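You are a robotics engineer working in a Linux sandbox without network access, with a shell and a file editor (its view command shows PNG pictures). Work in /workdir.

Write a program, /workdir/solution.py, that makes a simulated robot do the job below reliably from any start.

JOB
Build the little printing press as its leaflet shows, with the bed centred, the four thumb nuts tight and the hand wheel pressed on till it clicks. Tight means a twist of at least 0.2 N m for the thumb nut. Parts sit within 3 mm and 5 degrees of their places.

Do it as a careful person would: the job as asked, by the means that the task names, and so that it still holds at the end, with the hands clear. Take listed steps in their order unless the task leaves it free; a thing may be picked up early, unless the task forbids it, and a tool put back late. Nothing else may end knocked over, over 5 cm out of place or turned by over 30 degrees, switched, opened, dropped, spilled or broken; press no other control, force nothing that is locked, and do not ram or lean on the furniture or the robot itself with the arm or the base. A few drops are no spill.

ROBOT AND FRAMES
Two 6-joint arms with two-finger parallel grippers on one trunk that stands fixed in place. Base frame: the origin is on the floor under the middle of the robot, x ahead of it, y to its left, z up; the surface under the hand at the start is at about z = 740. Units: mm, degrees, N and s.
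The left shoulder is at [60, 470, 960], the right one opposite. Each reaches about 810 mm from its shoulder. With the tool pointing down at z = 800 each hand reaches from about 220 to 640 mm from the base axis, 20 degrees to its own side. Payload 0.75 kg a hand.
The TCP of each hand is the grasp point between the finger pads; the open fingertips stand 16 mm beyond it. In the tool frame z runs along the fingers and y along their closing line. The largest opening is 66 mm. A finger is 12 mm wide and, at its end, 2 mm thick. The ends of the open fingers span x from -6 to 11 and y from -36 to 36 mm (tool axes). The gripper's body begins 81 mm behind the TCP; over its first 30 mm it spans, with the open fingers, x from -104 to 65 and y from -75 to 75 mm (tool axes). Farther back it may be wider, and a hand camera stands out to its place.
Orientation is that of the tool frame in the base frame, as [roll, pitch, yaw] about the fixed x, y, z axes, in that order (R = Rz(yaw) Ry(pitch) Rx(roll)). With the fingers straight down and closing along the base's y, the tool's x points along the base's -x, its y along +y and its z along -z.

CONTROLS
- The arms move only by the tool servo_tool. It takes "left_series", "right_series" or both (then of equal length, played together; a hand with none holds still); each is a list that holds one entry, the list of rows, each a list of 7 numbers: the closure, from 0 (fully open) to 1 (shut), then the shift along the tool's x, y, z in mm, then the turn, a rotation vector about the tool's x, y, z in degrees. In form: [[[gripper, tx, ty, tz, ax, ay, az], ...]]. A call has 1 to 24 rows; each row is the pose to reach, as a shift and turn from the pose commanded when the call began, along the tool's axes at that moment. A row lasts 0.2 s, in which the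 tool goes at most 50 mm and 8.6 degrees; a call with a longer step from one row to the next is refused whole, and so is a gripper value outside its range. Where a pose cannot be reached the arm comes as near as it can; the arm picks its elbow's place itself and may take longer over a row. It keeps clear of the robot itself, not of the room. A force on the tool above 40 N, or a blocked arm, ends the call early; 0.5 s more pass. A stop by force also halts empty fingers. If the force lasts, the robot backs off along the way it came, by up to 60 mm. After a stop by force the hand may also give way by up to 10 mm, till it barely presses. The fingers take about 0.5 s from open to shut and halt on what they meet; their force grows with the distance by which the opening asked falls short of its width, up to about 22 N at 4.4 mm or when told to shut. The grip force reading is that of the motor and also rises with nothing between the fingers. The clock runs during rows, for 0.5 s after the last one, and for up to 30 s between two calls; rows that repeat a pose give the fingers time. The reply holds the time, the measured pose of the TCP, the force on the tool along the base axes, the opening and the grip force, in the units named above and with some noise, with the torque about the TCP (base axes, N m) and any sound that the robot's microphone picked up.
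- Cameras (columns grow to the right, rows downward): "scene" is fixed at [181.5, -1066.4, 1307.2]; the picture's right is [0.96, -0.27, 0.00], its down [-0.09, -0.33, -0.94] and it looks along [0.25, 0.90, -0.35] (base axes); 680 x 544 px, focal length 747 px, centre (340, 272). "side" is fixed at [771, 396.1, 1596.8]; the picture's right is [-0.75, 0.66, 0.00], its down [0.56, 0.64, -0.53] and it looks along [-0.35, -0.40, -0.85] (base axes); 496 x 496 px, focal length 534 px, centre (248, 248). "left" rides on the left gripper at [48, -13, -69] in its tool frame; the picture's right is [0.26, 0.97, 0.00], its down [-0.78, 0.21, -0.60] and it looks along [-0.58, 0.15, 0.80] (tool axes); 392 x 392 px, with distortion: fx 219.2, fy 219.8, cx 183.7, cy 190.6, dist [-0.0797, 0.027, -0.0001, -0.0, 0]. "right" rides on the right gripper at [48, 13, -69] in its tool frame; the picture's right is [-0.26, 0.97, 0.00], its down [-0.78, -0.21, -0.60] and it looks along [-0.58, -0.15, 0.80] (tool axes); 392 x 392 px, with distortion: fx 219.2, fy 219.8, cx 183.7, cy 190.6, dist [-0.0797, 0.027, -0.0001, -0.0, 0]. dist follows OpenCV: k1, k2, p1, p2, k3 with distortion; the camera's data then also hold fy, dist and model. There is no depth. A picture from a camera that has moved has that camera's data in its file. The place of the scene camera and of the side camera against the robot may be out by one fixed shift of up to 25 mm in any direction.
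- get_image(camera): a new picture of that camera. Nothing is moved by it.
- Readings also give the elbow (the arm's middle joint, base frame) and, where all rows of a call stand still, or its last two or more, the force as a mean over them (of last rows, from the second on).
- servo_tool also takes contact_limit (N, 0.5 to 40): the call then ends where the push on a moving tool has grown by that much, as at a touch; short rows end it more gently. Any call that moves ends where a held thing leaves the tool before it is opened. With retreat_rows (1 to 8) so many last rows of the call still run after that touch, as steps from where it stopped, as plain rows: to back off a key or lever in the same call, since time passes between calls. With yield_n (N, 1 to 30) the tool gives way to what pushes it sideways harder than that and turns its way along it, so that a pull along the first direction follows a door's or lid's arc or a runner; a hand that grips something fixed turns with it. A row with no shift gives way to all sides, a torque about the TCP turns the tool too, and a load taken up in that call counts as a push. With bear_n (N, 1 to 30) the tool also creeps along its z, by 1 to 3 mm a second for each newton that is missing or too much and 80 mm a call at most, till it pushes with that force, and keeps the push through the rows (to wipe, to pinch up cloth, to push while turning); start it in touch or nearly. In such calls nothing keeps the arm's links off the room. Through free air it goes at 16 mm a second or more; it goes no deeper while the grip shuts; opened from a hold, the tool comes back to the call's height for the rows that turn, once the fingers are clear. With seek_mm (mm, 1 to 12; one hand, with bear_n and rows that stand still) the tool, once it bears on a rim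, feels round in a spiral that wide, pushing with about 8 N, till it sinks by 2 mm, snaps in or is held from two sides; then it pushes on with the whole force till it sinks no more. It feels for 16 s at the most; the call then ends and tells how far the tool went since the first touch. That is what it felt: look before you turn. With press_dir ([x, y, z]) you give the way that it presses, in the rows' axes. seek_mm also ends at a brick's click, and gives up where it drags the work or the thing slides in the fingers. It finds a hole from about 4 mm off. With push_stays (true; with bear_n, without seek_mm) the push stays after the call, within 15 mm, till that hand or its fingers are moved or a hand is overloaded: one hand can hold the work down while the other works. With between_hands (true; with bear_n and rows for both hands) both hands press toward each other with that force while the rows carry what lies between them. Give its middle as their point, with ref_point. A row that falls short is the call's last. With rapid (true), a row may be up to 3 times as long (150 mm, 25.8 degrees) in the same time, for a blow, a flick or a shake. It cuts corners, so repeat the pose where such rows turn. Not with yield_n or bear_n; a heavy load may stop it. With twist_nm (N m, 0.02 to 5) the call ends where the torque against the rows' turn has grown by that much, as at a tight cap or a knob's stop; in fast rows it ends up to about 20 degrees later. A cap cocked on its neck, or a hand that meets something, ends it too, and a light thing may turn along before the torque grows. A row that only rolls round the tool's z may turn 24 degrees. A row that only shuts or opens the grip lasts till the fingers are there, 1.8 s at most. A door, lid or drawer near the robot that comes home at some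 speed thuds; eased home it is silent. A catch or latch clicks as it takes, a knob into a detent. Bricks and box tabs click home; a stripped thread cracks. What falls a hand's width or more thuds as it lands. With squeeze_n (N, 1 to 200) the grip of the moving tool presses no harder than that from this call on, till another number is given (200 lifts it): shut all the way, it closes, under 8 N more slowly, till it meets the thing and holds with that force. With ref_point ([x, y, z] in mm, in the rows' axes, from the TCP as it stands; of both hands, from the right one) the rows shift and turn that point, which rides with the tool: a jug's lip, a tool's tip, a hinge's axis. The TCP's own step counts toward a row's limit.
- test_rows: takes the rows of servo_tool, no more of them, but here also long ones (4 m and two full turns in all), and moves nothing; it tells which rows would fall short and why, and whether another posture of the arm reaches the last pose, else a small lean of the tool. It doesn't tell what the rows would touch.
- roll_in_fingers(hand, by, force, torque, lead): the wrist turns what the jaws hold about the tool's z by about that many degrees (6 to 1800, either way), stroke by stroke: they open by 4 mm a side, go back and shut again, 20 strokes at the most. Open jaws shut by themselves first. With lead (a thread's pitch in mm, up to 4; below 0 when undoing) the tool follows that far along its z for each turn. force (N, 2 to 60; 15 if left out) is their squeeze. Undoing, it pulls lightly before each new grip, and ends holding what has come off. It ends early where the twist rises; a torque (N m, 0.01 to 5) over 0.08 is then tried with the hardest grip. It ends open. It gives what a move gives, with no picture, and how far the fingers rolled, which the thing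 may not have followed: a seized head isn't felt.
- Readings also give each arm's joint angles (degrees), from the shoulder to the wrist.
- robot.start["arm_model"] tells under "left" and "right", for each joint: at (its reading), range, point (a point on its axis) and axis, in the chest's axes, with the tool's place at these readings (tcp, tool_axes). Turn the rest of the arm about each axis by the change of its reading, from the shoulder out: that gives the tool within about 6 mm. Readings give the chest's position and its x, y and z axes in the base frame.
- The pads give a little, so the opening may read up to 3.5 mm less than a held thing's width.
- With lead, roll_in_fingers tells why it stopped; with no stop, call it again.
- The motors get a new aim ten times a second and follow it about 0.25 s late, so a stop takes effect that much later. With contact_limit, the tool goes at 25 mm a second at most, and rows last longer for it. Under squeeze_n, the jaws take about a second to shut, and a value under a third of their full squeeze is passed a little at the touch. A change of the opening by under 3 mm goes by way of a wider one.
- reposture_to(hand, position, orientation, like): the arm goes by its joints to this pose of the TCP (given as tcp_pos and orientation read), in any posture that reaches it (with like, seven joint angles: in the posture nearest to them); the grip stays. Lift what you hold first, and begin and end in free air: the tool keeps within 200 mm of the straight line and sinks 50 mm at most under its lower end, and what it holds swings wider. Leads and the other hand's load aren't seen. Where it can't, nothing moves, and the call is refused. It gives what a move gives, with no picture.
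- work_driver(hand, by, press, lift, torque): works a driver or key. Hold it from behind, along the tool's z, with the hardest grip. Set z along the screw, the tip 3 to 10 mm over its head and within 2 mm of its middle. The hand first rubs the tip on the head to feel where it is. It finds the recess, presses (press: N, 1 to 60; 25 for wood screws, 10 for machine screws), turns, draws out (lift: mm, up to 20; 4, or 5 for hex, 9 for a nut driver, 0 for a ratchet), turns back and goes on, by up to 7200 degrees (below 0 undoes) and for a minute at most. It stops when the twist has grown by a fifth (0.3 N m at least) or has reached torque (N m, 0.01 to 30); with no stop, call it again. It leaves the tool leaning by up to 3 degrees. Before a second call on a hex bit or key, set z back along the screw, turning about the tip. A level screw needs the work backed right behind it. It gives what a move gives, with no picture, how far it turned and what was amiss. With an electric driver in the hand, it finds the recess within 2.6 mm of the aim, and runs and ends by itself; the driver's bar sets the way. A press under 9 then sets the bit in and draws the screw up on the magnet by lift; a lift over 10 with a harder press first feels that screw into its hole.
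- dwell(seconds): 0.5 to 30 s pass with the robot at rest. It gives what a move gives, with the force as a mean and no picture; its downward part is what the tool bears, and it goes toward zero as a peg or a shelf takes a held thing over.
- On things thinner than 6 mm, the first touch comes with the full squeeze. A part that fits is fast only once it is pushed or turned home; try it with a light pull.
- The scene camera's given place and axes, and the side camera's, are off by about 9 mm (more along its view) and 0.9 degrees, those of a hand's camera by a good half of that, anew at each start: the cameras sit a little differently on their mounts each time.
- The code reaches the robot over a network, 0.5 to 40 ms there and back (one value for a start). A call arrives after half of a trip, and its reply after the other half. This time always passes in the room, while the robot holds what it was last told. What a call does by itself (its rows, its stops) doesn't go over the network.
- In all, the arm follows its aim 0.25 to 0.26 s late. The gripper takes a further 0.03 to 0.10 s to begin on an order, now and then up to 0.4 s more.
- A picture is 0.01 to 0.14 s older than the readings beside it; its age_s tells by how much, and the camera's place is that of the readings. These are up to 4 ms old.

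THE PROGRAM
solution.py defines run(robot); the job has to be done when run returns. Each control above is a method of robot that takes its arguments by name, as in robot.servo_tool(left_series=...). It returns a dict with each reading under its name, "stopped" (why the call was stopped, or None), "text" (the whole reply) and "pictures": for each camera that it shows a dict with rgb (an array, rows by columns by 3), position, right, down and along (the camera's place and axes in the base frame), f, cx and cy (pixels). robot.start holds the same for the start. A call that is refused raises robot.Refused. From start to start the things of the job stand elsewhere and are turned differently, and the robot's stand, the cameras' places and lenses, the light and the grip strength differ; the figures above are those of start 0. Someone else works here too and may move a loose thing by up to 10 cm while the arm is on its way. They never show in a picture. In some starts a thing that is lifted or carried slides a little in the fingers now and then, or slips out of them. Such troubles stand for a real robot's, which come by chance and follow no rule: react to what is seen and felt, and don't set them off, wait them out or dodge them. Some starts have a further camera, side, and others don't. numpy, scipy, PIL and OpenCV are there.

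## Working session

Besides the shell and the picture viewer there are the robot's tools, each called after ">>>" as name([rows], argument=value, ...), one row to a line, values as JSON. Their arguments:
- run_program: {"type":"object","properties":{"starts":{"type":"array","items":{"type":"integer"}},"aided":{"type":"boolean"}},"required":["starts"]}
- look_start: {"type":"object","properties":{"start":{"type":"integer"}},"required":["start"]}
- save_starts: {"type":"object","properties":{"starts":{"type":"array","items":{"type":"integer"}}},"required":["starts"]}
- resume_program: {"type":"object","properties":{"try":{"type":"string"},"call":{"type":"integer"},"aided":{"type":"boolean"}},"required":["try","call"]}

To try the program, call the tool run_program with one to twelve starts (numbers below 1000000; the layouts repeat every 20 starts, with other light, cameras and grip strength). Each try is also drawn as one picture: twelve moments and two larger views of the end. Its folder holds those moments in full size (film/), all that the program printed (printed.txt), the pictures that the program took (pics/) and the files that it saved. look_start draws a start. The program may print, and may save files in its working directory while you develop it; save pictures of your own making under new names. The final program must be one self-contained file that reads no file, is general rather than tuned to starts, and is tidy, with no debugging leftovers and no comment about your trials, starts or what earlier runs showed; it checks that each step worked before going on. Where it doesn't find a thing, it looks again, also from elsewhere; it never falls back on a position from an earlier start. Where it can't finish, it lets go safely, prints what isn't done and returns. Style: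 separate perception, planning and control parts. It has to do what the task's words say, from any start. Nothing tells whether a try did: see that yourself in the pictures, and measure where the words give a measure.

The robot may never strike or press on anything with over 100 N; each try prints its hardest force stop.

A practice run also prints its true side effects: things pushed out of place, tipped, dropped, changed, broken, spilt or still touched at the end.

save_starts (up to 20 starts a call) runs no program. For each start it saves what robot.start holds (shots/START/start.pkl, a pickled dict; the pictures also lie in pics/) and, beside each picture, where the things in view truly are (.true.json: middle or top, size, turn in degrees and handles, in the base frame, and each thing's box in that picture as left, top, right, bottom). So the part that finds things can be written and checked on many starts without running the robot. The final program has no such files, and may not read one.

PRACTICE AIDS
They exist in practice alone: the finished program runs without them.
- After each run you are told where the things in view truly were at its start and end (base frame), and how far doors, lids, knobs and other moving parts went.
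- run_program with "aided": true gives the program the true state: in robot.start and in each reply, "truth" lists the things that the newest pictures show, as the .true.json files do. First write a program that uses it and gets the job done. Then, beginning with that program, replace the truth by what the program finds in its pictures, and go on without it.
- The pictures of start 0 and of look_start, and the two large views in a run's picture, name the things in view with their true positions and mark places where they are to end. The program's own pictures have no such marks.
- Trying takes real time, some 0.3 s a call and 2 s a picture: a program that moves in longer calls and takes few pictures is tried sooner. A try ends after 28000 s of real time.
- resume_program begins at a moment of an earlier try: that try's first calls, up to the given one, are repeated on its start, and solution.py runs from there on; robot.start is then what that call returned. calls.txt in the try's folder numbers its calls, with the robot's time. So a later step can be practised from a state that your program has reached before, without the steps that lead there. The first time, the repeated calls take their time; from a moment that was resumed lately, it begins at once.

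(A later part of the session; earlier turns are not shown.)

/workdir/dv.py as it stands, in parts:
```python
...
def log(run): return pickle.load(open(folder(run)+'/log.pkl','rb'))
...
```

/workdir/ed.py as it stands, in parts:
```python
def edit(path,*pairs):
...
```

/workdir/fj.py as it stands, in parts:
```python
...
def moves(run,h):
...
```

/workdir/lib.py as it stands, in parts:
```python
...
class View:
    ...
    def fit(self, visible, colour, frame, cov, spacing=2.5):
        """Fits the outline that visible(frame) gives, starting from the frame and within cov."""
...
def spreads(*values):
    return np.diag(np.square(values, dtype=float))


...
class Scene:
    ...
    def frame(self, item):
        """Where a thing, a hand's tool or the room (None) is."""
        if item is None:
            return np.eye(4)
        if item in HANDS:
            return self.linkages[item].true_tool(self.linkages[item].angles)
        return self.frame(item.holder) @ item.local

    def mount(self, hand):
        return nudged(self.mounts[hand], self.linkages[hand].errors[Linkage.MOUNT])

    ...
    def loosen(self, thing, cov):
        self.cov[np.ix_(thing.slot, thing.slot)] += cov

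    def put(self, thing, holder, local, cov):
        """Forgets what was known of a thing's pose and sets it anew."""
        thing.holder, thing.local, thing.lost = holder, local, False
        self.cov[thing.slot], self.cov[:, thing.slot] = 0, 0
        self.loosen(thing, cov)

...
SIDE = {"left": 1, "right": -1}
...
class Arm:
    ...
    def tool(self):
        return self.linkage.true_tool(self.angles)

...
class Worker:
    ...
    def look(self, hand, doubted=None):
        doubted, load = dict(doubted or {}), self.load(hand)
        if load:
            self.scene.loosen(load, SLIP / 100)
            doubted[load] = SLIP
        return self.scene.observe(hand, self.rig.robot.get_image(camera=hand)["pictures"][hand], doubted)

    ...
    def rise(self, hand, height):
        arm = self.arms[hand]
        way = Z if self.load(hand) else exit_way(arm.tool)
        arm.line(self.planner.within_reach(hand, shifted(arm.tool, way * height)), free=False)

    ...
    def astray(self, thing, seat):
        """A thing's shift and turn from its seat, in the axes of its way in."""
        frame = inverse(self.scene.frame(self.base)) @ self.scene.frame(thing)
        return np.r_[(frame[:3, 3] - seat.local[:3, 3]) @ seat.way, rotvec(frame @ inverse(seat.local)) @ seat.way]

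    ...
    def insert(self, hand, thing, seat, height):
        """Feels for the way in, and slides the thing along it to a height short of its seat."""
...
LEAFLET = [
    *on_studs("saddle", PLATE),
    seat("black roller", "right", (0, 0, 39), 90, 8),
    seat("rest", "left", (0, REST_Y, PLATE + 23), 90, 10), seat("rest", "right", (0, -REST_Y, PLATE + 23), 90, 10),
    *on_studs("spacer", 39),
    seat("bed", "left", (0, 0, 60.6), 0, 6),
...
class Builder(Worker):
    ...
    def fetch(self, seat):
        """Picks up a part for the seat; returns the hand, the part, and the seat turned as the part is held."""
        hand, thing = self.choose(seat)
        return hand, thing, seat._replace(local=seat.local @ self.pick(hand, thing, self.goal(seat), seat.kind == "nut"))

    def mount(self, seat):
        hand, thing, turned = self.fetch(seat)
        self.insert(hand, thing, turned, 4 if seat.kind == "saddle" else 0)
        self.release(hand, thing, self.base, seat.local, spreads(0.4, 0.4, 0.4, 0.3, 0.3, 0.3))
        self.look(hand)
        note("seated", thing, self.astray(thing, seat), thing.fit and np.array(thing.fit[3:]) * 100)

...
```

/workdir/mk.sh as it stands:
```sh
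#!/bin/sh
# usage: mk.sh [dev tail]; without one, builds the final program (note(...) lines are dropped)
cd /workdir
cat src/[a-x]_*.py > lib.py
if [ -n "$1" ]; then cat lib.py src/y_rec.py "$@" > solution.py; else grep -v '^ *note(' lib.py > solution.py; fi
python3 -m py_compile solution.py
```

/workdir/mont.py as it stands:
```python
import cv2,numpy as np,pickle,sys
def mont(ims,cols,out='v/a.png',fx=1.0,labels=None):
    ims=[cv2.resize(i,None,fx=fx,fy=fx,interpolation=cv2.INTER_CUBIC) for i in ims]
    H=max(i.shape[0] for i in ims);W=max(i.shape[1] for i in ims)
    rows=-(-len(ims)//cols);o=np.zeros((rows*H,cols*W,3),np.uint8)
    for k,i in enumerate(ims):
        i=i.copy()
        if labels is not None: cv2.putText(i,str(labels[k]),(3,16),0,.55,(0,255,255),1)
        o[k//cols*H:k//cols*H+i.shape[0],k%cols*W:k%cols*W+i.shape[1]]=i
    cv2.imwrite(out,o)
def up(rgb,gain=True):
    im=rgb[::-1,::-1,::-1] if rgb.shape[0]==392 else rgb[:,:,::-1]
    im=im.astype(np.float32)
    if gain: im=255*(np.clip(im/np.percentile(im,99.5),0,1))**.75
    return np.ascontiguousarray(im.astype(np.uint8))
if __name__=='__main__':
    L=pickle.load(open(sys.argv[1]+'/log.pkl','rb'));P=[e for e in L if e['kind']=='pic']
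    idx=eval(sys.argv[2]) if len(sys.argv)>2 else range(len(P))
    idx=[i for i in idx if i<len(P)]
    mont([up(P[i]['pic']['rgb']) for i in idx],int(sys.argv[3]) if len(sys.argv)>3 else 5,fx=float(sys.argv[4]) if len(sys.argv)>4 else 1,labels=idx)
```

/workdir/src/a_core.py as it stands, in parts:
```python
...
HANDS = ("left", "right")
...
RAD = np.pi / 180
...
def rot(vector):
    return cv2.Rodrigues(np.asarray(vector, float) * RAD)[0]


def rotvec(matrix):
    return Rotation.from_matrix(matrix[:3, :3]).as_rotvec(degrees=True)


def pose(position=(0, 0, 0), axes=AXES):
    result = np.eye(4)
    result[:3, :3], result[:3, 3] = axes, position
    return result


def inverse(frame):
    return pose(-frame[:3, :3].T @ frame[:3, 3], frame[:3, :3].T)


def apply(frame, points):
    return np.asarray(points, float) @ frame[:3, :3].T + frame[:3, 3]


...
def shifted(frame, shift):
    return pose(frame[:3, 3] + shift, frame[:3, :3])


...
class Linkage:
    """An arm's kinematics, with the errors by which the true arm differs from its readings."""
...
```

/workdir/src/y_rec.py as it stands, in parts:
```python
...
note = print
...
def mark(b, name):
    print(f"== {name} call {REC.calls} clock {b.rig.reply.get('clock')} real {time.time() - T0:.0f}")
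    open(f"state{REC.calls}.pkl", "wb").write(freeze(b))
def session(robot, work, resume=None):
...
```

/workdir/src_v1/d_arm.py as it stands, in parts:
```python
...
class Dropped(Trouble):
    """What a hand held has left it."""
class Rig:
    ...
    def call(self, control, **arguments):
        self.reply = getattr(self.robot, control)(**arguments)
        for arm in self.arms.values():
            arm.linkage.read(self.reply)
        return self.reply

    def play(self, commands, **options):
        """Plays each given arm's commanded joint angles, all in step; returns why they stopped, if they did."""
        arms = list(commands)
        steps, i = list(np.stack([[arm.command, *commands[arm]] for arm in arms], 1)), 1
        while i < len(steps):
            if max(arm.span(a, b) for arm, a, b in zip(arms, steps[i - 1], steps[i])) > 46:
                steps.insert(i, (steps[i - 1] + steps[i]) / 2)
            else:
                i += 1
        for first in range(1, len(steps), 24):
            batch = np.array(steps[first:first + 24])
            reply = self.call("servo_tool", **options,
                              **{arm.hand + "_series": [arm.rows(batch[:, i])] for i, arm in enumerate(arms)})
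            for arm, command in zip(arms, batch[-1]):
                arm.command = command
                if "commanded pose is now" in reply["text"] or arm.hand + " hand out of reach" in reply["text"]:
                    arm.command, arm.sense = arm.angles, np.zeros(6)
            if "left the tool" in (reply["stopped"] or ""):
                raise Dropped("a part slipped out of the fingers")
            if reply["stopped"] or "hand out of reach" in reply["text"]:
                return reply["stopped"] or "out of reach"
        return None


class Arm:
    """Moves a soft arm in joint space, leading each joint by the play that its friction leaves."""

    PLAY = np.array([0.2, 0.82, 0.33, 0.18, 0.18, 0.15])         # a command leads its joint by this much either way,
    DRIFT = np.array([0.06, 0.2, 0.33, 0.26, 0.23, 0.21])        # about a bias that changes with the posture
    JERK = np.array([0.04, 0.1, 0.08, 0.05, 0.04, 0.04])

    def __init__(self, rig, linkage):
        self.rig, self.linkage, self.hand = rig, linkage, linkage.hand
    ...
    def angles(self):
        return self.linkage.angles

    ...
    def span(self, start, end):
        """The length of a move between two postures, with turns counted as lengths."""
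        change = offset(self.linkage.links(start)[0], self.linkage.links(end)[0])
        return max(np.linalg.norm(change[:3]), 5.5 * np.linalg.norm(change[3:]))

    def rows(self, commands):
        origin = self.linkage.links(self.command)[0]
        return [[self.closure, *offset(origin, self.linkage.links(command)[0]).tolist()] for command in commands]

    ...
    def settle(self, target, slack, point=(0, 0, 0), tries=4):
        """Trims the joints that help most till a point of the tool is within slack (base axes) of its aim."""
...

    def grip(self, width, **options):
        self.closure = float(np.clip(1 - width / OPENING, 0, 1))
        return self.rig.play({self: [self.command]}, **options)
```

```bash
cd /workdir && cat src/e_hand.py src/f_job.py
```

```text
# ======================================================================================================
# Control: looking, taking and putting
# ======================================================================================================

# Hand poses (x, y, z, yaw, pitch) from which the left camera sees its half of the table; the right mirrors them.
VIEWS = ((340, 110, 930, -15, -5), (450, 110, 930, -20, 0), (545, 150, 905, -8, 5), (550, 260, 915, 0, 0),
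         (480, 310, 920, 0, -5), (340, 300, 930, 0, -10))
MORE_VIEWS = ((260, 40, 950, -20, -10), (400, 20, 930, -50, 5), (250, 200, 930, 0, -15), (520, 420, 920, 10, 0),
              (380, 430, 930, 10, -5), (230, 360, 930, 0, -15), (600, 200, 880, -15, 18))
PARK = (230, 380, 980, 0, 10)
SLIP = spreads(0.2, 4, 4, 6, 0.4, 0.4)          # how a held part may have moved, in its own frame
UNGUIDED = ("black roller", "bed", "silver roller")       # nothing leads these to their places
PECKS = [(0, 0), (0, 0)] + [(r * np.cos(a), r * np.sin(a)) for r, n in ((1.3, 5), (2.6, 9))
                            for a in np.linspace(0, 2 * np.pi, n, endpoint=False)]


def mirrored(hand, x, y, z, yaw, pitch):
    return pose((x, SIDE[hand] * y, z), downward(SIDE[hand] * yaw, pitch))


def other(hand):
    return HANDS[hand == "left"]


class Worker:
    """The skills that the leaflet's steps are made of."""

    def __init__(self, robot):
        self.scene = Scene(robot.start)
        self.planner = Planner(self.scene)
        self.rig = Rig(robot, self.scene.linkages)
        self.arms = self.rig.arms
        self.parked = dict.fromkeys(HANDS, False)

    @property
    def base(self):
        return self.scene.find("base")[0]

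    def load(self, hand):
        return next((thing for thing in self.scene.things if thing.holder == hand), None)

    def look(self, hand, doubted=None):
        doubted, load = dict(doubted or {}), self.load(hand)
        if load:
            self.scene.loosen(load, SLIP / 100)
            doubted[load] = SLIP
        return self.scene.observe(hand, self.rig.robot.get_image(camera=hand)["pictures"][hand], doubted)

    def park(self, hand):
        if not self.parked[hand]:
            self.arms[hand].sweep(self.planner.route(hand, mirrored(hand, *PARK), self.load(hand)), 40)
            self.parked[hand] = True

    def travel(self, hand, target, alone=True, lowest=TABLE):
        if alone:
            self.park(other(hand))
        self.parked[hand] = False
        self.arms[hand].sweep(self.planner.route(hand, target, self.load(hand), lowest))

    def rise(self, hand, height):
        arm = self.arms[hand]
        way = Z if self.load(hand) else exit_way(arm.tool)
        arm.line(self.planner.within_reach(hand, shifted(arm.tool, way * height)), free=False)

    def survey(self):
        for hand in HANDS:
            for view in VIEWS:
                self.travel(hand, mirrored(hand, *view))
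                self.look(hand)

    def search(self, kind):
        """Looks over the table, first around the place where one was last seen, till all of a kind are known."""
        last = next((thing.local[:2, 3] for thing in self.scene.find(kind) if thing.lost), np.array([600, 0]))
        views = [(hand, mirrored(hand, *view)) for hand in HANDS for view in VIEWS + MORE_VIEWS if not self.load(hand)]
        sights = [apply(tool, (-25, 0, 150))[:2] for _, tool in views]
        for i in np.argsort(np.linalg.norm(sights - last, axis=1)):
            if kind not in self.scene.missing():
                return
            hand, tool = views[i]
            self.arms[hand].closure = 0.0
            self.travel(hand, tool, lowest=900)
            self.look(hand)
        if kind in self.scene.missing():
            raise Trouble(f"a {kind} is not to be found")

    def sight_base(self, hand):
        """Looks at the base, from other places too if it is not where it was; tells whether it has stayed."""
        start, before = self.arms[hand].tool, self.scene.frame(self.base)
        for shift in ((0, 0, 0), (0, 0, 0), (-40, 50, 30), (-40, -50, 30), (40, 50, 30), (40, -50, 30)):
            if any(shift):
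                self.travel(hand, shifted(start, shift), lowest=900)
            self.look(hand)
            if self.base.fit:
                return not any(shift) and np.abs(offset(before, self.scene.frame(self.base))).max() < 6
            self.base.lost = True
        raise Trouble("the base is not where it was")

    def pick(self, hand, thing, goal, upright=False):
        """Takes a thing by a grasp that suits the goal; returns the turn in which it is to be put there."""
        arm, scene, hold = self.arms[hand], self.scene, HOLDS[thing.kind]
        for _ in range(4):
            plan, expected = self.planner.transfer(hand, thing, goal, upright), scene.frame(thing)
            if plan is None:
                raise Trouble(f"the {hand} hand has no grasp for the {thing}")
            grasp = plan.pick_turn @ plan.grasp
            arm.closure = 0.0
            way = exit_way(expected @ grasp)
            self.travel(hand, shifted(expected @ grasp, way * 55))
            self.look(hand)
            if not thing.fit:
                thing.lost = True
                raise Trouble(f"the {thing} is not where it was")
            if np.abs(offset(expected, scene.frame(thing))).max() < 8:
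                break
        arm.closure = max(1 - (hold.width + 2 * hold.room) / OPENING, 0)
        arm.line(shifted(scene.frame(thing) @ grasp, way * 26))
        self.look(hand)
        target = scene.frame(thing) @ grasp
        arm.settle(shifted(target, way * 24), (1.5, 1.5, 4, 2, 2, 2), tries=2)
        arm.line(target, 5)
        arm.settle(target, (1.5, 1.5, 1.2, 2, 2, 2), tries=2)
        arm.grip(0, squeeze_n=200)
        if not hold.width - 5 < arm.linkage.width < hold.width + 3:
            raise Trouble(f"the fingers did not close on the {thing}")
        local = inverse(arm.tool) @ scene.frame(thing) @ plan.pick_turn
        across = np.sign(local[1, 0]) * Y
        local = pose(local[:3, 3] * (1, 0, 1), rot(np.cross(local[:3, 0], across) / RAD) @ local[:3, :3])
        scene.put(thing, hand, local, spreads(0.3, 2, 1.5, 2, 0.5, 0.5))
        self.rise(hand, 35)
        self.look(hand)
        return plan.place_turn

    def release(self, hand, thing, holder, local, cov):
        """Lets go of a thing that stands at a pose in its new holder, and draws the hand up."""
        arm, hold = self.arms[hand], HOLDS[thing.kind]
        arm.grip(hold.width + 2 * hold.ease)
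        self.scene.put(thing, holder, local, cov)
        self.rise(hand, 40)

    def set_down(self, hand, thing, frame):
        """Stands the held thing on the table."""
        arm, scene = self.arms[hand], self.scene
        self.travel(hand, shifted(frame, Z * 35) @ inverse(thing.local))
        self.look(hand)
        arm.line(shifted(frame, Z * 8) @ inverse(thing.local))
        arm.line(shifted(frame, Z * -1.5) @ inverse(thing.local), 3, free=False)
        frame = pose((*scene.frame(thing)[:2, 3], frame[2, 3]), frame[:3, :3])
        self.release(hand, thing, None, frame, spreads(3, 3, 0.2, 0.2, 0.2, 3))
        self.look(hand)

    def shift(self, thing, hands, wish, avoid=()):
        """Moves a loose thing to a free place near the wished-for one."""
        for hand in hands:
            for frame in self.planner.free_places(hand, thing, wish, avoid)[:12:4]:
                if self.planner.transfer(hand, thing, frame):
                    self.set_down(hand, thing, frame @ self.pick(hand, thing, frame))
                    return
        raise Trouble(f"the {thing} cannot be moved")

    def aim(self, thing, seat, height, aside=(0, 0)):
        """The tool's pose that brings the held thing to a height on its way into its seat."""
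        return self.scene.frame(self.base) @ shifted(seat.local, seat.way @ (*aside, height)) @ inverse(thing.local)

    def astray(self, thing, seat):
        """A thing's shift and turn from its seat, in the axes of its way in."""
        frame = inverse(self.scene.frame(self.base)) @ self.scene.frame(thing)
        return np.r_[(frame[:3, 3] - seat.local[:3, 3]) @ seat.way, rotvec(frame @ inverse(seat.local)) @ seat.way]

    def approach(self, hand, thing, seat):
        """Brings the held thing to the start of its way in, with the base in sight."""
        for _ in range(3):
            self.travel(hand, shifted(self.aim(thing, seat, seat.entry + 12), Z * seat.drop))
            if self.sight_base(hand):
                break
        self.arms[hand].line(self.aim(thing, seat, seat.entry + 12))
        self.look(hand)

    def hover(self, hand, thing, seat, aside):
        """Lines the held thing up just short of its first touch."""
        arm, along = self.arms[hand], self.scene.frame(self.base)[:3, :3] @ seat.way[:, 2]
        foot = apply(thing.local, seat.way[:, 2] @ seat.local[:3, :3] * -min(STANDING[thing.kind], 20))
        arm.line(self.aim(thing, seat, seat.entry + 6, aside), 3)
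        arm.settle(self.aim(thing, seat, seat.entry + 3.5, aside), (*(0.5 + np.abs(along)), 1, 1, 0.7), foot)

    def insert(self, hand, thing, seat, height):
        """Feels for the way in, and slides the thing along it to a height short of its seat."""
        self.approach(hand, thing, seat)
        for aside in PECKS:
            aside = (0, 0) if thing.kind in UNGUIDED else aside
            self.hover(hand, thing, seat, aside)
            note("peck", thing, np.round(aside, 1), self.astray(thing, seat))
            if self.slide(hand, thing, seat, height, np.array(aside, float)):
                return
            self.arms[hand].line(self.aim(thing, seat, seat.entry + 14, aside), 5, free=False)
            self.look(hand)
        raise Trouble(f"the {thing} does not go in")

    def slide(self, hand, thing, seat, height, aside):
        """Slides the thing in, easing it past the ledge where a stud's thread ends; false if it does not enter."""
        arm, lag, catches = self.arms[hand], None, 0
        ledge = THREAD_END + STANDING[thing.kind] - seat.local[2, 3]
        goal = seat.entry - 1.5
        while catches < 12:
            arm.line(self.aim(thing, seat, goal - (lag or 0), aside), 4, free=False)
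            *astray, level = self.astray(thing, seat)[:3]
            note("   slide", round(goal, 1), lag and round(lag, 1), self.astray(thing, seat), self.rig.reply[hand + "_force"])
            caught = lag is not None and level > goal + 2.2
            if level < height + (3.5 if caught else 0.3):
                return thing.kind not in UNGUIDED or np.abs(astray).max() < 1.8
            if caught and level > seat.entry - 4.5:
                return False
            if caught:
                catches += 1
                aside = np.array(PECKS[catches]) * 0.7 - 0.4 * np.array(astray)
                arm.line(self.aim(thing, seat, level + 7, aside), 3, free=False)
                goal = level - 4.5
                continue
            lag = np.clip((lag or 0) + level - goal, -1, 3.5)
            aside = aside - 0.6 * np.array(astray) if thing.kind in UNGUIDED else (aside + astray) / 2 if level < ledge - 2.5 else aside
            stride = 4.5 if level > seat.entry - 4.5 else 20
            goal = max(min(height - 1, level - 4), level - stride, min(ledge, level) - 4.5 if level > ledge - 2 else -np.inf)
        raise Trouble(f"the {thing} sticks on its way in")


# ======================================================================================================
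# The job
# ======================================================================================================

BENCH = pose((305, 10, TABLE), rot(Z * -108))       # where both hands reach all of the base from above


# A part's place on the base. It comes in along the z axis of way and first touches at the height entry above its
# place; drop is how much higher than that the hand arrives.
Seat = collections.namedtuple("Seat", "kind hand local entry drop way")


def seat(kind, hand, place, yaw, entry, way=AXES):
    drop = max(STUD_TOP + STANDING[kind] - place[2] - entry * way[2, 2], 0) + 12
    return Seat(kind, hand, pose(place, rot(Z * yaw)), entry, drop, way)


def on_studs(kind, floor, ys=(0,)):
    return [seat(kind, hand, (-SIDE[hand] * STUD_X, y, floor + STANDING[kind]), 0, STUD_TOP - floor)
            for hand in HANDS for y in ys]


LEAFLET = [
    *on_studs("saddle", PLATE),
    seat("black roller", "right", (0, 0, 39), 90, 8),
    seat("rest", "left", (0, REST_Y, PLATE + 23), 90, 10), seat("rest", "right", (0, -REST_Y, PLATE + 23), 90, 10),
    *on_studs("spacer", 39),
    seat("bed", "left", (0, 0, 60.6), 0, 6),
    seat("silver roller", "right", (0, 0, 83.6), -90, 6),
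    *on_studs("clamp", 84),
    *on_studs("nut", 106, (STUD_Y, -STUD_Y)),
    seat("wheel", "right", (AXLE_COLLAR + HUB_FACE, 0, 83.6), -90, AXLE_END - AXLE_COLLAR, rot(Y * 90)),
]


class Builder(Worker):
    """Follows the leaflet."""

    def way_to_bench(self, count=12):
        start = self.scene.frame(self.base)
        turn = wrapped(heading(BENCH[:3, 0]) - heading(start[:3, 0]))
        return [pose(start[:3, 3] + share * (BENCH - start)[:3, 3], rot(Z * turn * share) @ start[:3, :3])
                for share in np.linspace(0, 1, count + 1)]

    def clear_way(self, mover, way):
        """Moves aside the loose parts that stand where the mover will pass; way() gives its frames."""
        for _ in range(12):
            things = self.planner.in_the_way(way(), mover.shape, 18, self.base, mover)
            if not things:
                return
            thing = max(things, key=lambda t: STANDING[t.kind])
            twins = sorted(self.scene.find(thing.kind), key=lambda t: -self.scene.frame(t)[1, 3])
            hand = HANDS[twins.index(thing) >= len(twins) / 2]
            avoid = [apply(frame, mover.shape.skeleton * 1.25)[::4, :2] for frame in way()]
            self.shift(thing, (hand, other(hand)), (270, SIDE[hand] * 230), avoid)
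        raise Trouble(f"the way for the {mover} does not get clear")

    def stud_grip(self, hand, frame):
        stud = apply(frame, (-SIDE[hand] * STUD_X, -STUD_Y, 62))
        axes = downward(heading(stud - self.scene.linkages[hand].shoulder) - SIDE[hand] * 38, 38)
        return pose(stud - axes @ (2, 0, 8), axes)

    def draw_base(self):
        """Draws the base to the bench with both hands, each holding a near stud."""
        scene, base = self.scene, self.base
        self.search("base")
        self.clear_way(base, self.way_to_bench)
        for hand in HANDS:
            arm = self.arms[hand]
            arm.closure = 0.4
            self.travel(hand, shifted(self.stud_grip(hand, scene.frame(base)), Z * 105), alone=hand == "left")
            self.look(hand)
            arm.line(self.stud_grip(hand, scene.frame(base)), 15)
            arm.settle(self.stud_grip(hand, scene.frame(base)), (2, 2, 3, 3, 3, 3), tries=2)
            arm.grip(0, squeeze_n=200)
            note("stud", arm.linkage.width)
        for _ in range(6):
            way = self.way_to_bench(40)
            distance = np.linalg.norm(way[-1][:3, 3] - way[0][:3, 3])
            if distance < 25:
                break
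            way = way[1:][:int(40 * 110 / distance)]
            way = way[::-1][::int(200 / distance) + 1][::-1]
            stopped = self.rig.play({arm: arm.lead(arm.through([self.stud_grip(hand, frame) for frame in way]))
                                     for hand, arm in self.arms.items()})
            left, right = (apply(self.arms[hand].tool, (2, 0, 8)) for hand in HANDS)
            axes = rot(Z * heading(right - left))
            base.local = pose((*((left + right) / 2 + axes[:, 1] * STUD_Y)[:2], TABLE), axes)
            note("drag", stopped, way[-1][:3, 3], heading(way[-1][:3, 0]), base.local[:3, 3], heading(axes[:, 0]), left, right, [a.linkage.width for a in self.arms.values()])
        self.rig.play({arm: [arm.angles] for arm in self.arms.values()})
        scene.put(base, None, base.local, spreads(6, 6, 0.2, 0.2, 0.2, 4))
        for hand in HANDS:
            self.arms[hand].grip(30)
            self.rise(hand, 110)
            self.look(hand)
            self.park(hand)

    def draw_bed(self, hand, bed):
        """Draws the bed toward the shoulder under two fingertips, as it is too flat for a leaning grasp."""
        arm, scene = self.arms[hand], self.scene

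        def way():
            outward = (scene.frame(bed)[:3, 3] - arm.linkage.shoulder) * (1, 1, 0)
            return [shifted(scene.frame(bed), unit(outward) * length)
                    for length in np.linspace(0, min(535 - np.linalg.norm(outward), -40), 7)]

        def touch(frame, height):
            outward = (scene.frame(bed)[:3, 3] - arm.linkage.shoulder)[:2]
            axes = downward(heading(outward), np.degrees(np.arcsin(np.clip((np.linalg.norm(outward) - 570) / 200, 0, 0.7))))
            return pose(frame[:3, 3] + Z * (STANDING["bed"] + height + 5 * abs(axes[2, 0])) - axes @ TIP, axes)

        self.clear_way(bed, way)
        arm.closure = 0.0
        self.travel(hand, touch(scene.frame(bed), 60))
        self.look(hand)
        arm.closure = 0.55
        arm.line(touch(scene.frame(bed), 8))
        arm.line(touch(scene.frame(bed), -5), 3, free=False)
        start = arm.tool[:3, 3]
        note("press bed", apply(arm.tool, TIP), self.rig.reply[hand + "_force"])
        arm.follow(arm.through([touch(frame, -5) for frame in way()[1:]]), free=False)
        note("drawn bed", apply(arm.tool, TIP), self.rig.reply[hand + "_force"])
        scene.put(bed, None, shifted(bed.local, (arm.tool[:3, 3] - start) * (1, 1, 0)), spreads(5, 5, 0.2, 0.2, 0.2, 5))
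        self.rise(hand, 70)
        arm.grip(OPENING)
        self.look(hand)

    def choose(self, seat):
        """A loose part for the seat and the hand to take it; one out of reach is brought nearer first."""
        for _ in range(3):
            self.search(seat.kind)
            loose = [thing for thing in self.scene.find(seat.kind) if thing.holder is None and not thing.lost]
            loose.sort(key=lambda thing: -SIDE[seat.hand] * self.scene.frame(thing)[1, 3])
            thing = loose[0]
            near = HANDS[int(self.scene.frame(thing)[1, 3] < 0)]
            for hand in dict.fromkeys((seat.hand, near)):
                if self.planner.transfer(hand, thing, self.goal(seat), seat.kind == "nut"):
                    return hand, thing
            if seat.kind == "bed":
                self.draw_bed(near, thing)
            else:
                self.shift(thing, (near, other(near)), (370, SIDE[near] * 220))
        raise Trouble(f"no hand gets a grasp on the {seat.kind}")

    def goal(self, seat):
        return self.scene.frame(self.base) @ shifted(seat.local, Z * (4 if seat.kind == "saddle" else 0))

    def fetch(self, seat):
        """Picks up a part for the seat; returns the hand, the part, and the seat turned as the part is held."""
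        hand, thing = self.choose(seat)
        return hand, thing, seat._replace(local=seat.local @ self.pick(hand, thing, self.goal(seat), seat.kind == "nut"))

    def mount(self, seat):
        hand, thing, turned = self.fetch(seat)
        self.insert(hand, thing, turned, 4 if seat.kind == "saddle" else 0)
        self.release(hand, thing, self.base, seat.local, spreads(0.4, 0.4, 0.4, 0.3, 0.3, 0.3))
        self.look(hand)
        note("seated", thing, self.astray(thing, seat), thing.fit and np.array(thing.fit[3:]) * 100)

    def recover(self):
        """Empties the hands after a step has failed."""
        for hand, arm in self.arms.items():
            thing = self.load(hand)
            if thing and arm.linkage.width < HOLDS[thing.kind].width - 6:
                frame = self.scene.frame(thing)
                note("DROPPED", thing, frame[:3, 3])
                self.scene.put(thing, None, pose((*frame[:2, 3], TABLE + STANDING[thing.kind]), frame[:3, :3]), np.eye(6))
                thing.lost = True
                arm.grip(OPENING)
            elif thing:
                self.rise(hand, max(905 - arm.tool[2, 3], 10))
                for frame in self.planner.free_places(hand, thing, (330, SIDE[hand] * 230))[:1]:
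                    turn = min(symmetries(thing.kind), key=lambda t: self.planner.strain(hand, frame @ t @ inverse(thing.local)))
                    self.set_down(hand, thing, frame @ turn)
            elif not self.parked[hand]:
                arm.grip(max(arm.linkage.width, 30))
                self.rise(hand, 50)
        for thing in self.scene.things:
            if thing.lost:
                self.search(thing.kind)

    def persist(self, step, *arguments):
        for attempt in range(4):
            try:
                if attempt:
                    self.recover()
                return step(*arguments)
            except Trouble as trouble:
                note("TROUBLE", trouble, self.rig.reply["clock"])
                if attempt == 3 or "not to be found" in str(trouble):
                    raise
```

```bash
cd /workdir && cat src/y_rec.py dv.py lk.py tc.py tj.py tv.py t1.py; ls runs; df -h . | tail -1
```

```text
# ---- development only
import pickle, time, sys, os
np.set_printoptions(suppress=True, linewidth=200, precision=1)
note = print
class Recorder:
    def __init__(self, robot, calls=0):
        self.robot, self.start, self.Refused, self.log = robot, robot.start, robot.Refused, [("start", {}, robot.start)]
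        self.calls = calls
    def __getattr__(self, name):
        def call(**kw):
            r = getattr(self.robot, name)(**kw)
            self.calls += 1
            self.log.append((name, kw, r))
            return r
        return call
    def save(self):
        pickle.dump(self.log, open("log.pkl", "wb"))
class OldFit:
    def __new__(cls, *a): return Fit(*(a + (0,))[:8])
def freeze(x):
    import io
    class P(pickle.Pickler):
        def persistent_id(self, o):
            if isinstance(o, Recorder): return "robot"
            if isinstance(o, Shape): return "shape:" + [k for k, s in SHAPES.items() if s is o][0]
            if isinstance(o, type) and globals().get(o.__name__) is o and o.__module__ == Shape.__module__: return "class:" + o.__name__
            if isinstance(o, dict) and "stopped" in o: return "reply"
    f = io.BytesIO(); P(f, 2).dump(x); return f.getvalue()
def thaw(data, robot=None):
    x = _thaw(data, robot); S = x[0] if isinstance(x, tuple) else x.scene
    if not hasattr(S, "hints"): S.hints, S.stands = [], []
    return x
def _thaw(data, robot=None):
    import io
    class U(pickle.Unpickler):
        def persistent_load(self, k):
            if k == "robot": return robot
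            if k == "class:Fit": return OldFit
            if k == "reply": return robot and robot.start
            return (SHAPES if k[0] == "s" else globals())[k[6:]]
    return U(io.BytesIO(data)).load()
_observe = Scene.observe
LOOKS = []
def observe(self, hand, picture, doubted=None):
    LOOKS.append((REC.calls, hand, picture, freeze((self, doubted))))
    return _observe(self, hand, picture, doubted)
Scene.observe = observe
def mark(b, name):
    print(f"== {name} call {REC.calls} clock {b.rig.reply.get('clock')} real {time.time() - T0:.0f}")
    open(f"state{REC.calls}.pkl", "wb").write(freeze(b))
def session(robot, work, resume=None):
    global REC, T0
    T0 = time.time()
    REC = Recorder(robot, resume[1] if resume else 0)
    b = thaw(open(f"/workdir/runs/{resume[0]}/state{resume[1]}.pkl", "rb").read(), REC) if resume else Builder(REC)
    for a in b.arms.values():
        if not hasattr(a, "bias"): a.bias, a.doubt = a.play.mean(0), a.DRIFT ** 2
    try:
        work(b)
    except Exception:
        import traceback; print(traceback.format_exc()[-700:])
    pickle.dump(LOOKS, open("looks.pkl", "wb"))
    REC.log = [(n, k, {a: v for a, v in r.items() if a != "pictures"}) if n != "start" else (n, k, r) for n, k, r in REC.log]
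    REC.save()
import sys,pickle,json,glob,time
import numpy as np
exec(open('/workdir/lib.py').read()+open('/workdir/src/y_rec.py').read().split('_observe =')[0],globals())
import mont
np.set_printoptions(suppress=True,linewidth=220,precision=1)
KIND={'press base':'base','black saddle block':'saddle','white spacer block':'spacer','red clamp block':'clamp','bed rest':'rest','press bed':'bed','thumb nut':'nut','black roller':'black roller','silver roller':'silver roller'}
def truths(T):
    out=[]
    for t in T:
        k=KIND.get(t['name'])
        if not k: continue
        c=np.array(t['centre'],float);yaw=t['yaw']+(90 if k=='rest' else 0)
        if k=='base': c[2]-=61
        elif abs(c[2]-740-STANDING[k])<1.1: c[2]=740+STANDING[k]
        if k=='silver roller': c+=rot(Z*yaw)@[0,-20.5,0]
        out.append((k,pose(c,rot(Z*yaw))))
    return out
def draw(S,view,hand,fx=2,plain=False):
    im=cv2.resize(np.ascontiguousarray(mont.up(view.rgb)[::-1,::-1]),None,fx=fx,fy=fx,interpolation=cv2.INTER_CUBIC)
    def dots(P,col):
        if not plain:
            for p in view.pixels(P): cv2.circle(im,tuple((((p+.5)*fx-.5)*8).astype(int)),7 if fx>1.4 else 4,col,-1,16,3)
    P=apply(inverse(S.mount(hand)),finger_outline(S.linkages[hand].width)[:,:3]);dots(P[view.shows(P)],(255,255,0))
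    for t in S.things:
        seen=inverse(S.camera(hand))@S.frame(t);rows,_=S.visibility(view,t.shape,S.screens(hand,t))(seen)
        dots(apply(seen,rows[:,:3]),(0,0,255) if t.lost else (0,255,0) if t.fit else (255,0,255))
    return np.ascontiguousarray(im[::-1,::-1])
def compare(S,T,show=True):
    TT=truths(T);A=[];B=[];nm=[];Yw=[]
    for t in S.things:
        c=[M for k,M in TT if k==t.kind]
        if c:
            F=S.frame(t);M=min(c,key=lambda M:np.linalg.norm(M[:3,3]-F[:3,3]));A.append(F[:3,3]);B.append(M[:3,3]);nm.append(t.kind+'?'*int(t.lost));Yw.append(0 if t.kind=='nut' else wrapped(heading(F[:3,0])-heading(M[:3,0]),180))
    A,B=np.array(A),np.array(B);d=A-B;m=np.median(d,0)
    ok=np.linalg.norm(d-m,axis=1)<15;Rr=Rotation.align_vectors(A[ok]-A[ok].mean(0),B[ok]-B[ok].mean(0))[0];e=A-A[ok].mean(0)-Rr.apply(B-B[ok].mean(0));ya=Rr.as_rotvec(degrees=True)[2]
    miss=[k for k in COUNTS for i in range(COUNTS[k]-len(S.find(k)))]
    if show: print('shift',m.round(1),'rms %.1f'%np.sqrt(np.median((e**2).sum(1))),'bad',[(n,x.round(1).tolist(),round(float(y-ya),1)) for n,x,y in zip(nm,e,Yw) if np.linalg.norm(x)>2.5 or abs(y-ya)>2.5 or '?' in n],'missing',miss)
def folder(run): return sorted(glob.glob('/workdir/runs/'+run+'*'))[0]
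def log(run): return pickle.load(open(folder(run)+'/log.pkl','rb'))
def state(run,n): return thaw(open(folder(run)+f'/state{n}.pkl','rb').read())
def looks(run): return pickle.load(open(folder(run)+'/looks.pkl','rb'))
def replay(entry):
    n,h,p,data=entry;S,d=thaw(data);v=S.observe(h,p,d);return S,v,h
def fits(S): return ' '.join(f'{t.kind[:6]}{"" if t.holder is None else "*"}:{t.fit.support:.2f}/{t.fit.likeness:.2f}' if t.fit else t.kind[:6]+'?' for t in S.things if t.fit or t.lost)
"""lk.py RUN "indices or c<call>" cols fx [plain]: redo looks with the current lib and draw them"""
from dv import *
K=looks(sys.argv[1]);idx=eval(sys.argv[2]);cols=int(sys.argv[3]) if len(sys.argv)>3 else 4;fx=float(sys.argv[4]) if len(sys.argv)>4 else 1
ims=[];lab=[]
for i in idx:
    if i>=len(K): continue
    S,v,h=replay(K[i]);ims.append(draw(S,v,h,fx,len(sys.argv)>5));lab.append(f'{i%len(K)} c{K[i][0]} {h[0]}');print(lab[-1],fits(S))
mont.mont(ims,cols,labels=lab)
"""tc.py RUN from to: short call log"""
from dv import *
L=log(sys.argv[1]);a,b=int(sys.argv[2]),int(sys.argv[3]);o=int(sys.argv[4]) if len(sys.argv)>4 else 0
for i in range(a,min(b,len(L)+o)):
    n,k,r=L[i-o]
    if n=='get_image': print(i,'pic',k['camera']);continue
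    hs=[h for h in HANDS if h+'_series' in k or k.get('hand')==h] or HANDS
    print(i,n[:5],r['clock'],*[(h[0],len(k[h+'_series'][0]) if h+'_series' in k else '',r[h+'_tcp_pos'],r[h+'_force'],r[h+'_gripper_width'],r[h+'_gripper_force']) for h in hs],r['stopped'] or '',r.get('heard',''))
"""tj.py RUN hand from to: commanded minus measured joints"""
from dv import *
def joints(run,h):
    L=log(run);k=Linkage(L[0][2],h);cmd=k.angles.copy();out=[]
    for i,(n,kw,r) in enumerate(L):
        if n!='servo_tool': continue
        before=k.angles;c0=cmd;k.read(r)
        if h+'_series' in kw:
            O=k.links(cmd)[0]
            for row in kw[h+'_series'][0]:
                c=k.solve(nudged(O,np.array(row[1:])),cmd,true=False);cmd=cmd if c is None else c
            if 'commanded pose is now' in r['text'] or h+' hand out of reach' in r['text']: cmd=k.angles
            out.append((i,before,k.angles,c0,cmd,np.array(r[h+'_force']),len(kw[h+'_series'][0]),r[h+'_gripper_width'],bool(r['stopped'])))
    return out
if __name__=='__main__':
    np.set_printoptions(precision=2,formatter={'float':lambda x:'%6.2f'%x})
    for i,q0,q,c0,c,f,n,w,s in joints(sys.argv[1],sys.argv[2]):
        if int(sys.argv[3])<=i<int(sys.argv[4]): print(i,n,'dc',c-c0,'dq',q-q0,'c-q',c-q,f.round(0).astype(int))
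from dv import *
for run in sorted(sum((glob.glob('runs/'+p+'*') for p in sys.argv[1:]),[])):
    K=pickle.load(open(run+'/looks.pkl','rb'))[:12];S,_=thaw(K[0][3]);t0=time.time();L=pickle.load(open(run+'/log.pkl','rb'))
    for n,h,p,d in K:
        for k in S.linkages.values(): k.read(L[n-1][2])
        S.observe(h,p)
    print(run[5:],'%.0fs'%(time.time()-t0),'missing',S.missing(),[t for t in S.things if t.lost],'hints',[(k,p[:2].round()) for k,p in S.hints][:5],'odd',[(t,t.local[:3,3].round()) for t in S.things if t.local[2,2]<.99],[S.frame(t)[:2,3].round() for k in('black roller','silver roller') for t in S.find(k)])
def show(b, hand, nut, seat, tag):
    r = b.rig.reply
    note(tag, r["clock"], b.astray(nut, seat)[:5], "j6", round(b.arms[hand].angles[5]), r[hand + "_force"], r[hand + "_moment"][2], r[hand + "_gripper_width"], r["stopped"], r.get("heard"))
def work(b):
    b.mount(LEAFLET[9]); mark(b, "clamp")
    for n, seat in enumerate(LEAFLET[11:13]):
        hand, nut, seat = b.fetch(seat); arm = b.arms[hand]
        note("in hand", nut.local[:3, 3])
        b.approach(hand, nut, seat); b.hover(hand, nut, seat, (0, 0)); show(b, hand, nut, seat, "hover")
        for d in (1, 3, 5):
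            arm.line(b.aim(nut, seat, seat.entry - d), 3, free=False); show(b, hand, nut, seat, "down")
        b.look(hand)
        if n == 0:
            for k in range(3):
                b.rig.play({arm: [arm.command + np.array([0, 0, 0, 0, 0, 8 * i]) * np.sign(arm.linkage.jacobian(arm.angles)[5, 5]) * -1 for i in range(1, 6)]}); show(b, hand, nut, seat, "turn")
            b.look(hand)
        for k in range(6):
            r = b.rig.call("roll_in_fingers", hand=hand, by=360 if k == 0 else 1800, force=15, torque=0.3, lead=1.25)
            show(b, hand, nut, seat, "roll"); note({k: v for k, v in r.items() if not k.startswith(("left_", "right_", "chest", "text", "pic", "clock", "stopped"))})
            b.look(hand, {})
            if "twist" in r["text"] and k: break
        note(r["text"][:300])
        b.scene.put(nut, b.base, seat.local, spreads(1, 1, 3, 1, 1, 1))
        arm.command = arm.angles; arm.closure = 1 - arm.linkage.width / OPENING
        b.rise(hand, 45); b.look(hand)
        T = arm.linkage.links(arm.command)[0]
        r = b.rig.call("reposture_to", hand=hand, position=T[:3, 3].tolist(), orientation=Rotation.from_matrix(T[:3, :3]).as_euler("xyz", degrees=True).tolist())
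        note("reposture", r["clock"], arm.command - arm.angles, r["text"][:150])
        mark(b, "nut")
def run(robot):
    session(robot, work, ("019_start43", 442))
002_start0
003_start0
004_start0
004_start1
004_start2
004_start3
005_start0
006_start0
007_start1
008_start1
009_start1
010_start2
011_start24
011_start25
011_start27
011_start28
011_start29
011_start32
011_start33
011_start34
011_start37
011_start38
012_start44
012_start45
012_start47
012_start48
012_start49
012_start52
012_start53
012_start54
012_start57
012_start58
013_start54
014_start54
015_start54
016_start54
017_start54
018_start40
018_start41
018_start42
018_start54
019_start42
019_start43
019_start46
019_start50
019_start51
020_start43
021_start43
/dev/vda        252G  2.9G   79G   4% /
```

```bash
cd /workdir && cat ed.py && python3 - <<'E'
from dv import *
L=log('021_start43')
for i,(n,k,r) in enumerate(L):
    if n=='roll_in_fingers': print(i,k,r['text'][:600]);print(); break
n,k,r=L[5]; print(r.keys()); 
k=Linkage(L[0][2],'left') if 'arm_model' in L[0][2] else None
L0=log('019_start43')
for h in HANDS:
    k=Linkage(L0[0][2],h);print(k.limits.tolist(), k.axes[5]@k.tool[:3,:3], apply(inverse(k.tool),k.points[5]))
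E
```

```text
def edit(path,*pairs):
    s=open(path).read()
    for a,b in pairs:
        if isinstance(a,tuple):
            i=s.index(a[0]);j=s.index(a[1],i) if a[1] else len(s);s=s[:i]+b+s[j:]
        else:
            assert a in s,(path,a)
            s=s.replace(a,b,1)
    open(path,'w').write(s)
57 {'hand': 'left', 'by': 360, 'force': 15, 'torque': 0.3, 'lead': 1.25} clock: 767.1
left_tcp_pos: [362.4, 68.4, 853.5]
left_orientation: [-179.2, -1.7, -24.6]
left_force: [0.2, 1.8, 4.0]
left_mean force: [-1.34, 2.32, 3.68]
left_moment: [0.21, 0.08, -0.04]
left_gripper_width: 65.6
left_gripper_force: 0.0
left_joint angles: [53.6, 35.5, 0.0, 77.4, -1.7, 66.0, -150.3]
left_elbow: [191.8, 290.5, 1168.4]
right_tcp_pos: [233.1, -379.3, 995.0]
right_orientation: [176.4, 12.3, 176.3]
right_force: [0.1, -0.4, 0.6]
right_mean force: [0.01, -0.12, 0.01]
right_moment: [-0.02, -0.02, 0.0]
right_gripper_width: 29.8
right_gripper_force: 0.2
right_joint angles: [32.0, -39.4, 0.

dict_keys(['stopped', 'text', 'taken'])
[[-175.0, 175.0], [-104.0, 70.0], [2.0, 178.0], [-175.0, 175.0], [-105.0, 126.0], [-175.0, 175.0]] [-0. -0. -1.] [ -0.   0. -95.]
[[-175.0, 175.0], [-104.0, 70.0], [2.0, 178.0], [-175.0, 175.0], [-105.0, 126.0], [-175.0, 175.0]] [0. 0. 1.] [  0.1   0.1 -95. ]
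```

```bash
cd /workdir && python3 - <<'E'
from ed import edit
edit('src/d_arm.py',
(("    def play(self, commands, **options):","class Arm:"),'''    def play(self, commands, **options):
        """Plays each given arm's commanded joint angles, all in step; returns why they stopped, if they did."""
        arms = list(commands)
        steps, i = list(np.stack([[arm.command, *commands[arm]] for arm in arms], 1)), 1
        while i < len(steps):
            if max(arm.span(a, b) for arm, a, b in zip(arms, steps[i - 1], steps[i])) > 46:
                steps.insert(i, (steps[i - 1] + steps[i]) / 2)
            else:
                i += 1
        for first in range(1, len(steps), 24):
            batch = np.array(steps[first:first + 24])
            stopped = self.send({arm: (arm.rows(batch[:, i]), batch[-1, i]) for i, arm in enumerate(arms)}, **options)
            if stopped:
                return stopped
        return None

    def send(self, moves, **options):
        """Sends each given arm's rows, which end at the commanded joint angles given with them."""
        reply = self.call("servo_tool", **options, **{arm.hand + "_series": [rows] for arm, (rows, _) in moves.items()})
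        for arm, (_, command) in moves.items():
            arm.command = command
            if "commanded pose is now" in reply["text"] or arm.hand + " hand out of reach" in reply["text"]:
                arm.command, arm.sense = arm.angles, np.zeros(6)
        if "left the tool" in (reply["stopped"] or ""):
            raise Dropped("a part slipped out of the fingers")
        return reply["stopped"] or ("out of reach" if "hand out of reach" in reply["text"] else None)


'''),
("    def grip(self, width, **options):",'''    @property
    def twist(self):
        """How far the wrist is rolled about the tool's z: clockwise, as seen from behind the hand."""
        return -SIDE[self.hand] * self.angles[5]

    def roll(self, twist, step=22.0, **options):
        """Rolls the wrist alone."""
        command = np.r_[self.command[:5], -SIDE[self.hand] * twist]
        turn = twist + SIDE[self.hand] * self.command[5]
        turns = np.linspace(0, turn, int(abs(turn) / step) + 2)[1:]
        self.sense[5] = np.sign(command[5] - self.command[5])
        return self.rig.send({self: ([[self.closure, 0, 0, 0, 0, 0, float(turn)] for turn in turns], command)}, **options)

    def grip(self, width, **options):'''))
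E
cat > t1.py <<'E'
def show(b, hand, nut, seat, tag):
    r = b.rig.reply; arm = b.arms[hand]
    note(tag, r["clock"], (arm.tool[:3, 3] - b.scene.frame(b.base)[:3, :3] @ seat.local[:3, 3] - b.scene.frame(b.base)[:3, 3]), "tw %.1f lag %.2f" % (arm.twist, -SIDE[hand] * arm.command[5] - arm.twist), r[hand + "_force"], r[hand + "_moment"][2], r[hand + "_gripper_width"], r[hand + "_gripper_force"], (r["stopped"] or "")[:60], r.get("heard") or "")
def work(b):
    b.mount(LEAFLET[9]); mark(b, "clamp")
    for n, seat in enumerate(LEAFLET[11:13]):
        hand, nut, seat = b.fetch(seat); arm = b.arms[hand]
        note("in hand", nut.local[:3, 3], rotvec(nut.local))
        b.insert(hand, nut, seat, 10); show(b, hand, nut, seat, "on")
        level = b.astray(nut, seat)[2]
        def target(level):
            base = b.scene.frame(b.base)
            axes = rot(np.cross(arm.tool[:3, 2], -base[:3, 2]) / RAD) @ arm.tool[:3, :3]
            return pose(apply(base, seat.local[:3, 3] + Z * (level - 1.5)) - axes[:, 2] * 16, axes)
        arm.grip(0, squeeze_n=9)
        for k in range(12):
            before = arm.twist
            stopped = arm.roll(165, twist_nm=0.12); show(b, hand, nut, seat, "turn")
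            level -= (arm.twist - before) / 360 * 1.25
            if stopped: note(b.rig.reply["text"][-500:]); break
            arm.grip(40)
            if k == 0: b.scene.put(nut, b.base, shifted(seat.local, Z * level), spreads(0.3, 0.3, 1.5, 0.5, 0.5, 1))
            else: nut.local = shifted(seat.local, Z * level); b.scene.loosen(nut, spreads(0, 0, 0.7, 0, 0, 0))
            arm.roll(-165)
            b.look(hand); note("level", round(level, 1), b.astray(nut, seat), nut.fit and np.array(nut.fit[3:]) * 100)
            level = b.astray(nut, seat)[2]
            arm.settle(target(level), (1.2, 1.2, 1.5, 1.5, 1.5, 20), (0, 0, 12), tries=2)
            arm.grip(0, squeeze_n=9)
        arm.grip(40); arm.roll(-60); b.look(hand); note("level", round(level, 1), b.astray(nut, seat))
        arm.settle(target(0), (1.2, 1.2, 1.2, 1.5, 1.5, 20), (0, 0, 12), tries=3)
        arm.grip(0, squeeze_n=200); show(b, hand, nut, seat, "hard")
        for k in range(12 if n else 8):
            arm.roll(-SIDE[hand] * arm.command[5] + (3 if k < 8 else 15), 1.5); show(b, hand, nut, seat, "tight")
            if n == 0 and abs(b.rig.reply[hand + "_moment"][2]) > 0.33: break
        arm.roll(arm.twist); arm.grip(40)
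        b.rise(hand, 45); b.look(hand)
        mark(b, "nut")
def run(robot):
    session(robot, work, ("019_start43", 442))
E
./mk.sh t1.py
```

```text
(no output)
```

>>> resume_program(try="019_start43", call=442)

```text
start 43: the program ran to its end; ended at 949 s after 219 calls; force stops 0; side effects: none; picture: runs/022_start43/film.png
truly, at the start (base frame, mm): press base middle [554.0, 59.0, 801.0], turned -79.0 degrees; black saddle block middle [379.0, 181.0, 752.0], turned -81.0 degrees; white spacer block middle [424.0, 236.0, 762.0], turned -92.0 degrees; red clamp block middle [376.0, 316.0, 751.0], turned -93.0 degrees; bed rest middle [403.0, 384.0, 763.0], turned -39.0 degrees; black saddle block middle [376.0, -53.0, 752.0], turned -73.0 degrees; white spacer block middle [436.0, -154.0, 762.0], turned -74.0 degrees; red clamp block middle [452.0, -209.0, 751.0], turned -93.0 degrees; bed rest middle [538.0, -304.0, 763.0], turned -19.0 degrees; black roller middle [614.0, -150.0, 762.0], turned -180.0 degrees; silver roller middle [678.0, -170.0, 762.0], turned 180.0 degrees; press bed middle [643.0, 282.0, 746.0], turned -15.0 degrees; thumb nut middle [556.0, 198.0, 747.0], turned 61.0 degrees; thumb nut middle [531.0, 247.0, 747.0], turned 99.0 degrees; thumb nut middle [564.0, -66.0, 747.0], turned 87.0 degrees; thumb nut middle [528.0, -157.0, 747.0], turned 88.0 degrees
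truly, at the end (base frame, mm): press base middle [327.0, 18.0, 801.0], turned -100.0 degrees; black saddle block middle [338.0, 76.0, 767.0], turned -100.0 degrees; white spacer block middle [338.0, 76.0, 801.0], turned -101.0 degrees; red clamp block middle [337.0, 77.0, 835.0], turned -101.0 degrees; bed rest middle [384.0, 7.0, 778.0], turned 80.0 degrees; black saddle block middle [319.0, -24.0, 767.0], turned -95.0 degrees; white spacer block middle [436.0, -154.0, 762.0], turned -74.0 degrees; red clamp block middle [452.0, -209.0, 751.0], turned -93.0 degrees; bed rest middle [538.0, -304.0, 763.0], turned -19.0 degrees; black roller middle [614.0, -150.0, 762.0], turned -180.0 degrees; silver roller middle [678.0, -170.0, 762.0], turned 180.0 degrees; press bed middle [643.0, 282.0, 746.0], turned -15.0 degrees; thumb nut middle [310.0, 82.0, 853.0], turned 32.0 degrees; thumb nut middle [365.0, 71.0, 853.0], turned 94.0 degrees; thumb nut middle [564.0, -66.0, 747.0], turned 87.0 degrees; thumb nut middle [528.0, -157.0, 747.0], turned 88.0 degrees
 [-0.  -0.1  7.7 -0.2  0.4  0.1] [   85.2    71.9   100.  20347.5  7811.5]
turn 867.3 [-0.1  0.4 21.5] tw 164.0 lag 1.02 [4.6, -6.4, 0.0] 0.02 25.8 7.4  
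level 6.6 [-0.1 -0.1  6.5 -0.2  0.3 -0. ] [   86.9    72.9   100.  20836.1  7843.4]
turn 879.9 [-1.3  1.1 22.2] tw 164.0 lag 1.04 [2.1, -2.7, -0.9] 0.07 25.8 8.0  
level 5.3 [-0.1 -0.1  5.2 -0.1  0.3  0. ] [   86.9    72.7   100.  20598.4  7174.2]
turn 893.7 [-0.8  0.8 18.7] tw 164.1 lag 0.86 [-3.3, 3.6, 0.3] -0.07 25.8 7.8  
level 4.1 [-0.  -0.1  4.3 -0.   0.2  0. ] [   84.7    71.8   100.  20958.6  7335. ]
turn 905.6 [-1.   0.8 17. ] tw 164.0 lag 0.96 [0.0, -0.5, 1.3] -0.03 25.7 8.2  
level 3.1 [-0.  -0.   2.9  0.   0.2  0. ] [   83.7    70.5   100.  20882.   5740.1]
turn 919.5 [ 1.9 -1.5 17. ] tw 157.0 lag 0.00 [1.6, -2.3, -0.3] -0.02 26.0 6.4 stopped in row 16 (left hand): the torque grew by the amount 
ght_moment: [-0.01, -0.01, 0.0]
right_gripper_width: 29.8
right_gripper_force: 0.1
right_joint angles: [31.7, -39.1, 0.0, 136.7, -4.1, 70.5, 35.9]
right_elbow: [-63.4, -543.4, 1226.8]
left joints allow a turn about the tool's z of: [10.0, -330.0]
chest position: [0.1, -0.1, 960.0]
chest axes: [[1.0, 0.0, -0.0001], [0.0, 1.0, 0.0], [0.0001, 0.0, 1.0]]
stops so far: 1, the hardest at 40 N
stopped in row 16 (left hand): the torque grew by the amount asked; the commanded pose is now the measured one
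level 1.8 [-0.  -0.   2.7  0.1  0.2 -0. ]
hard 925.3 [-1.7 -0.  14.6] tw -60.7 lag 0.37 [3.5, -7.2, 1.9] 0.04 25.6 33.3  
tight 926.4 [-1.7 -0.  14.6] tw -59.7 lag 2.37 [0.9, -4.6, 1.1] 0.34 25.6 33.1  
tight 927.5 [-1.7  0.1 14.5] tw -57.6 lag 3.19 [4.3, -6.2, 2.6] 0.4 25.6 32.7  
tight 928.6 [-2.   0.1 14.5] tw -54.4 lag 3.06 [2.8, -6.7, 3.2] 0.4 25.9 32.9  
tight 929.8 [-2.4  0.6 14.5] tw -51.2 lag 2.84 [-2.2, 2.0, -0.2] 0.42 26.0 32.9  
tight 931.1 [-3.6  0.7 14.5] tw -46.5 lag 1.14 [-2.2, 2.4, 1.0] 0.12 25.9 32.5  
tight 932.2 [-3.8  0.9 14.5] tw -45.1 lag 2.76 [4.5, -9.3, 5.8] 0.45 25.2 33.0  
tight 933.4 [-4.3  1.4 14.5] tw -41.5 lag 2.16 [-0.3, -2.3, 4.7] 0.35 25.1 33.1  
tight 934.5 [-4.7  1.7 14.4] tw -38.9 lag 2.56 [-1.7, -0.5, 2.7] 0.34 24.9 32.9  
tight 937.2 [-5.9  3.2 14.4] tw -25.7 lag 4.29 [0.8, -3.9, 7.6] 0.6 24.4 32.6  
tight 940.1 [-4.7  4.7 14.7] tw -8.6 lag 2.26 [-3.2, 3.7, 7.0] 0.32 24.2 32.9  
tight 942.9 [-4.6  6.7 14.2] tw 3.1 lag 5.52 [-3.3, 4.6, 9.9] 0.83 23.7 33.0  
tight 945.6 [-2.4  9.2 14.6] tw 19.6 lag 3.99 [-7.5, 11.3, 9.1] 0.54 21.7 32.6  
== nut call 661 clock 948.9 real 651
```

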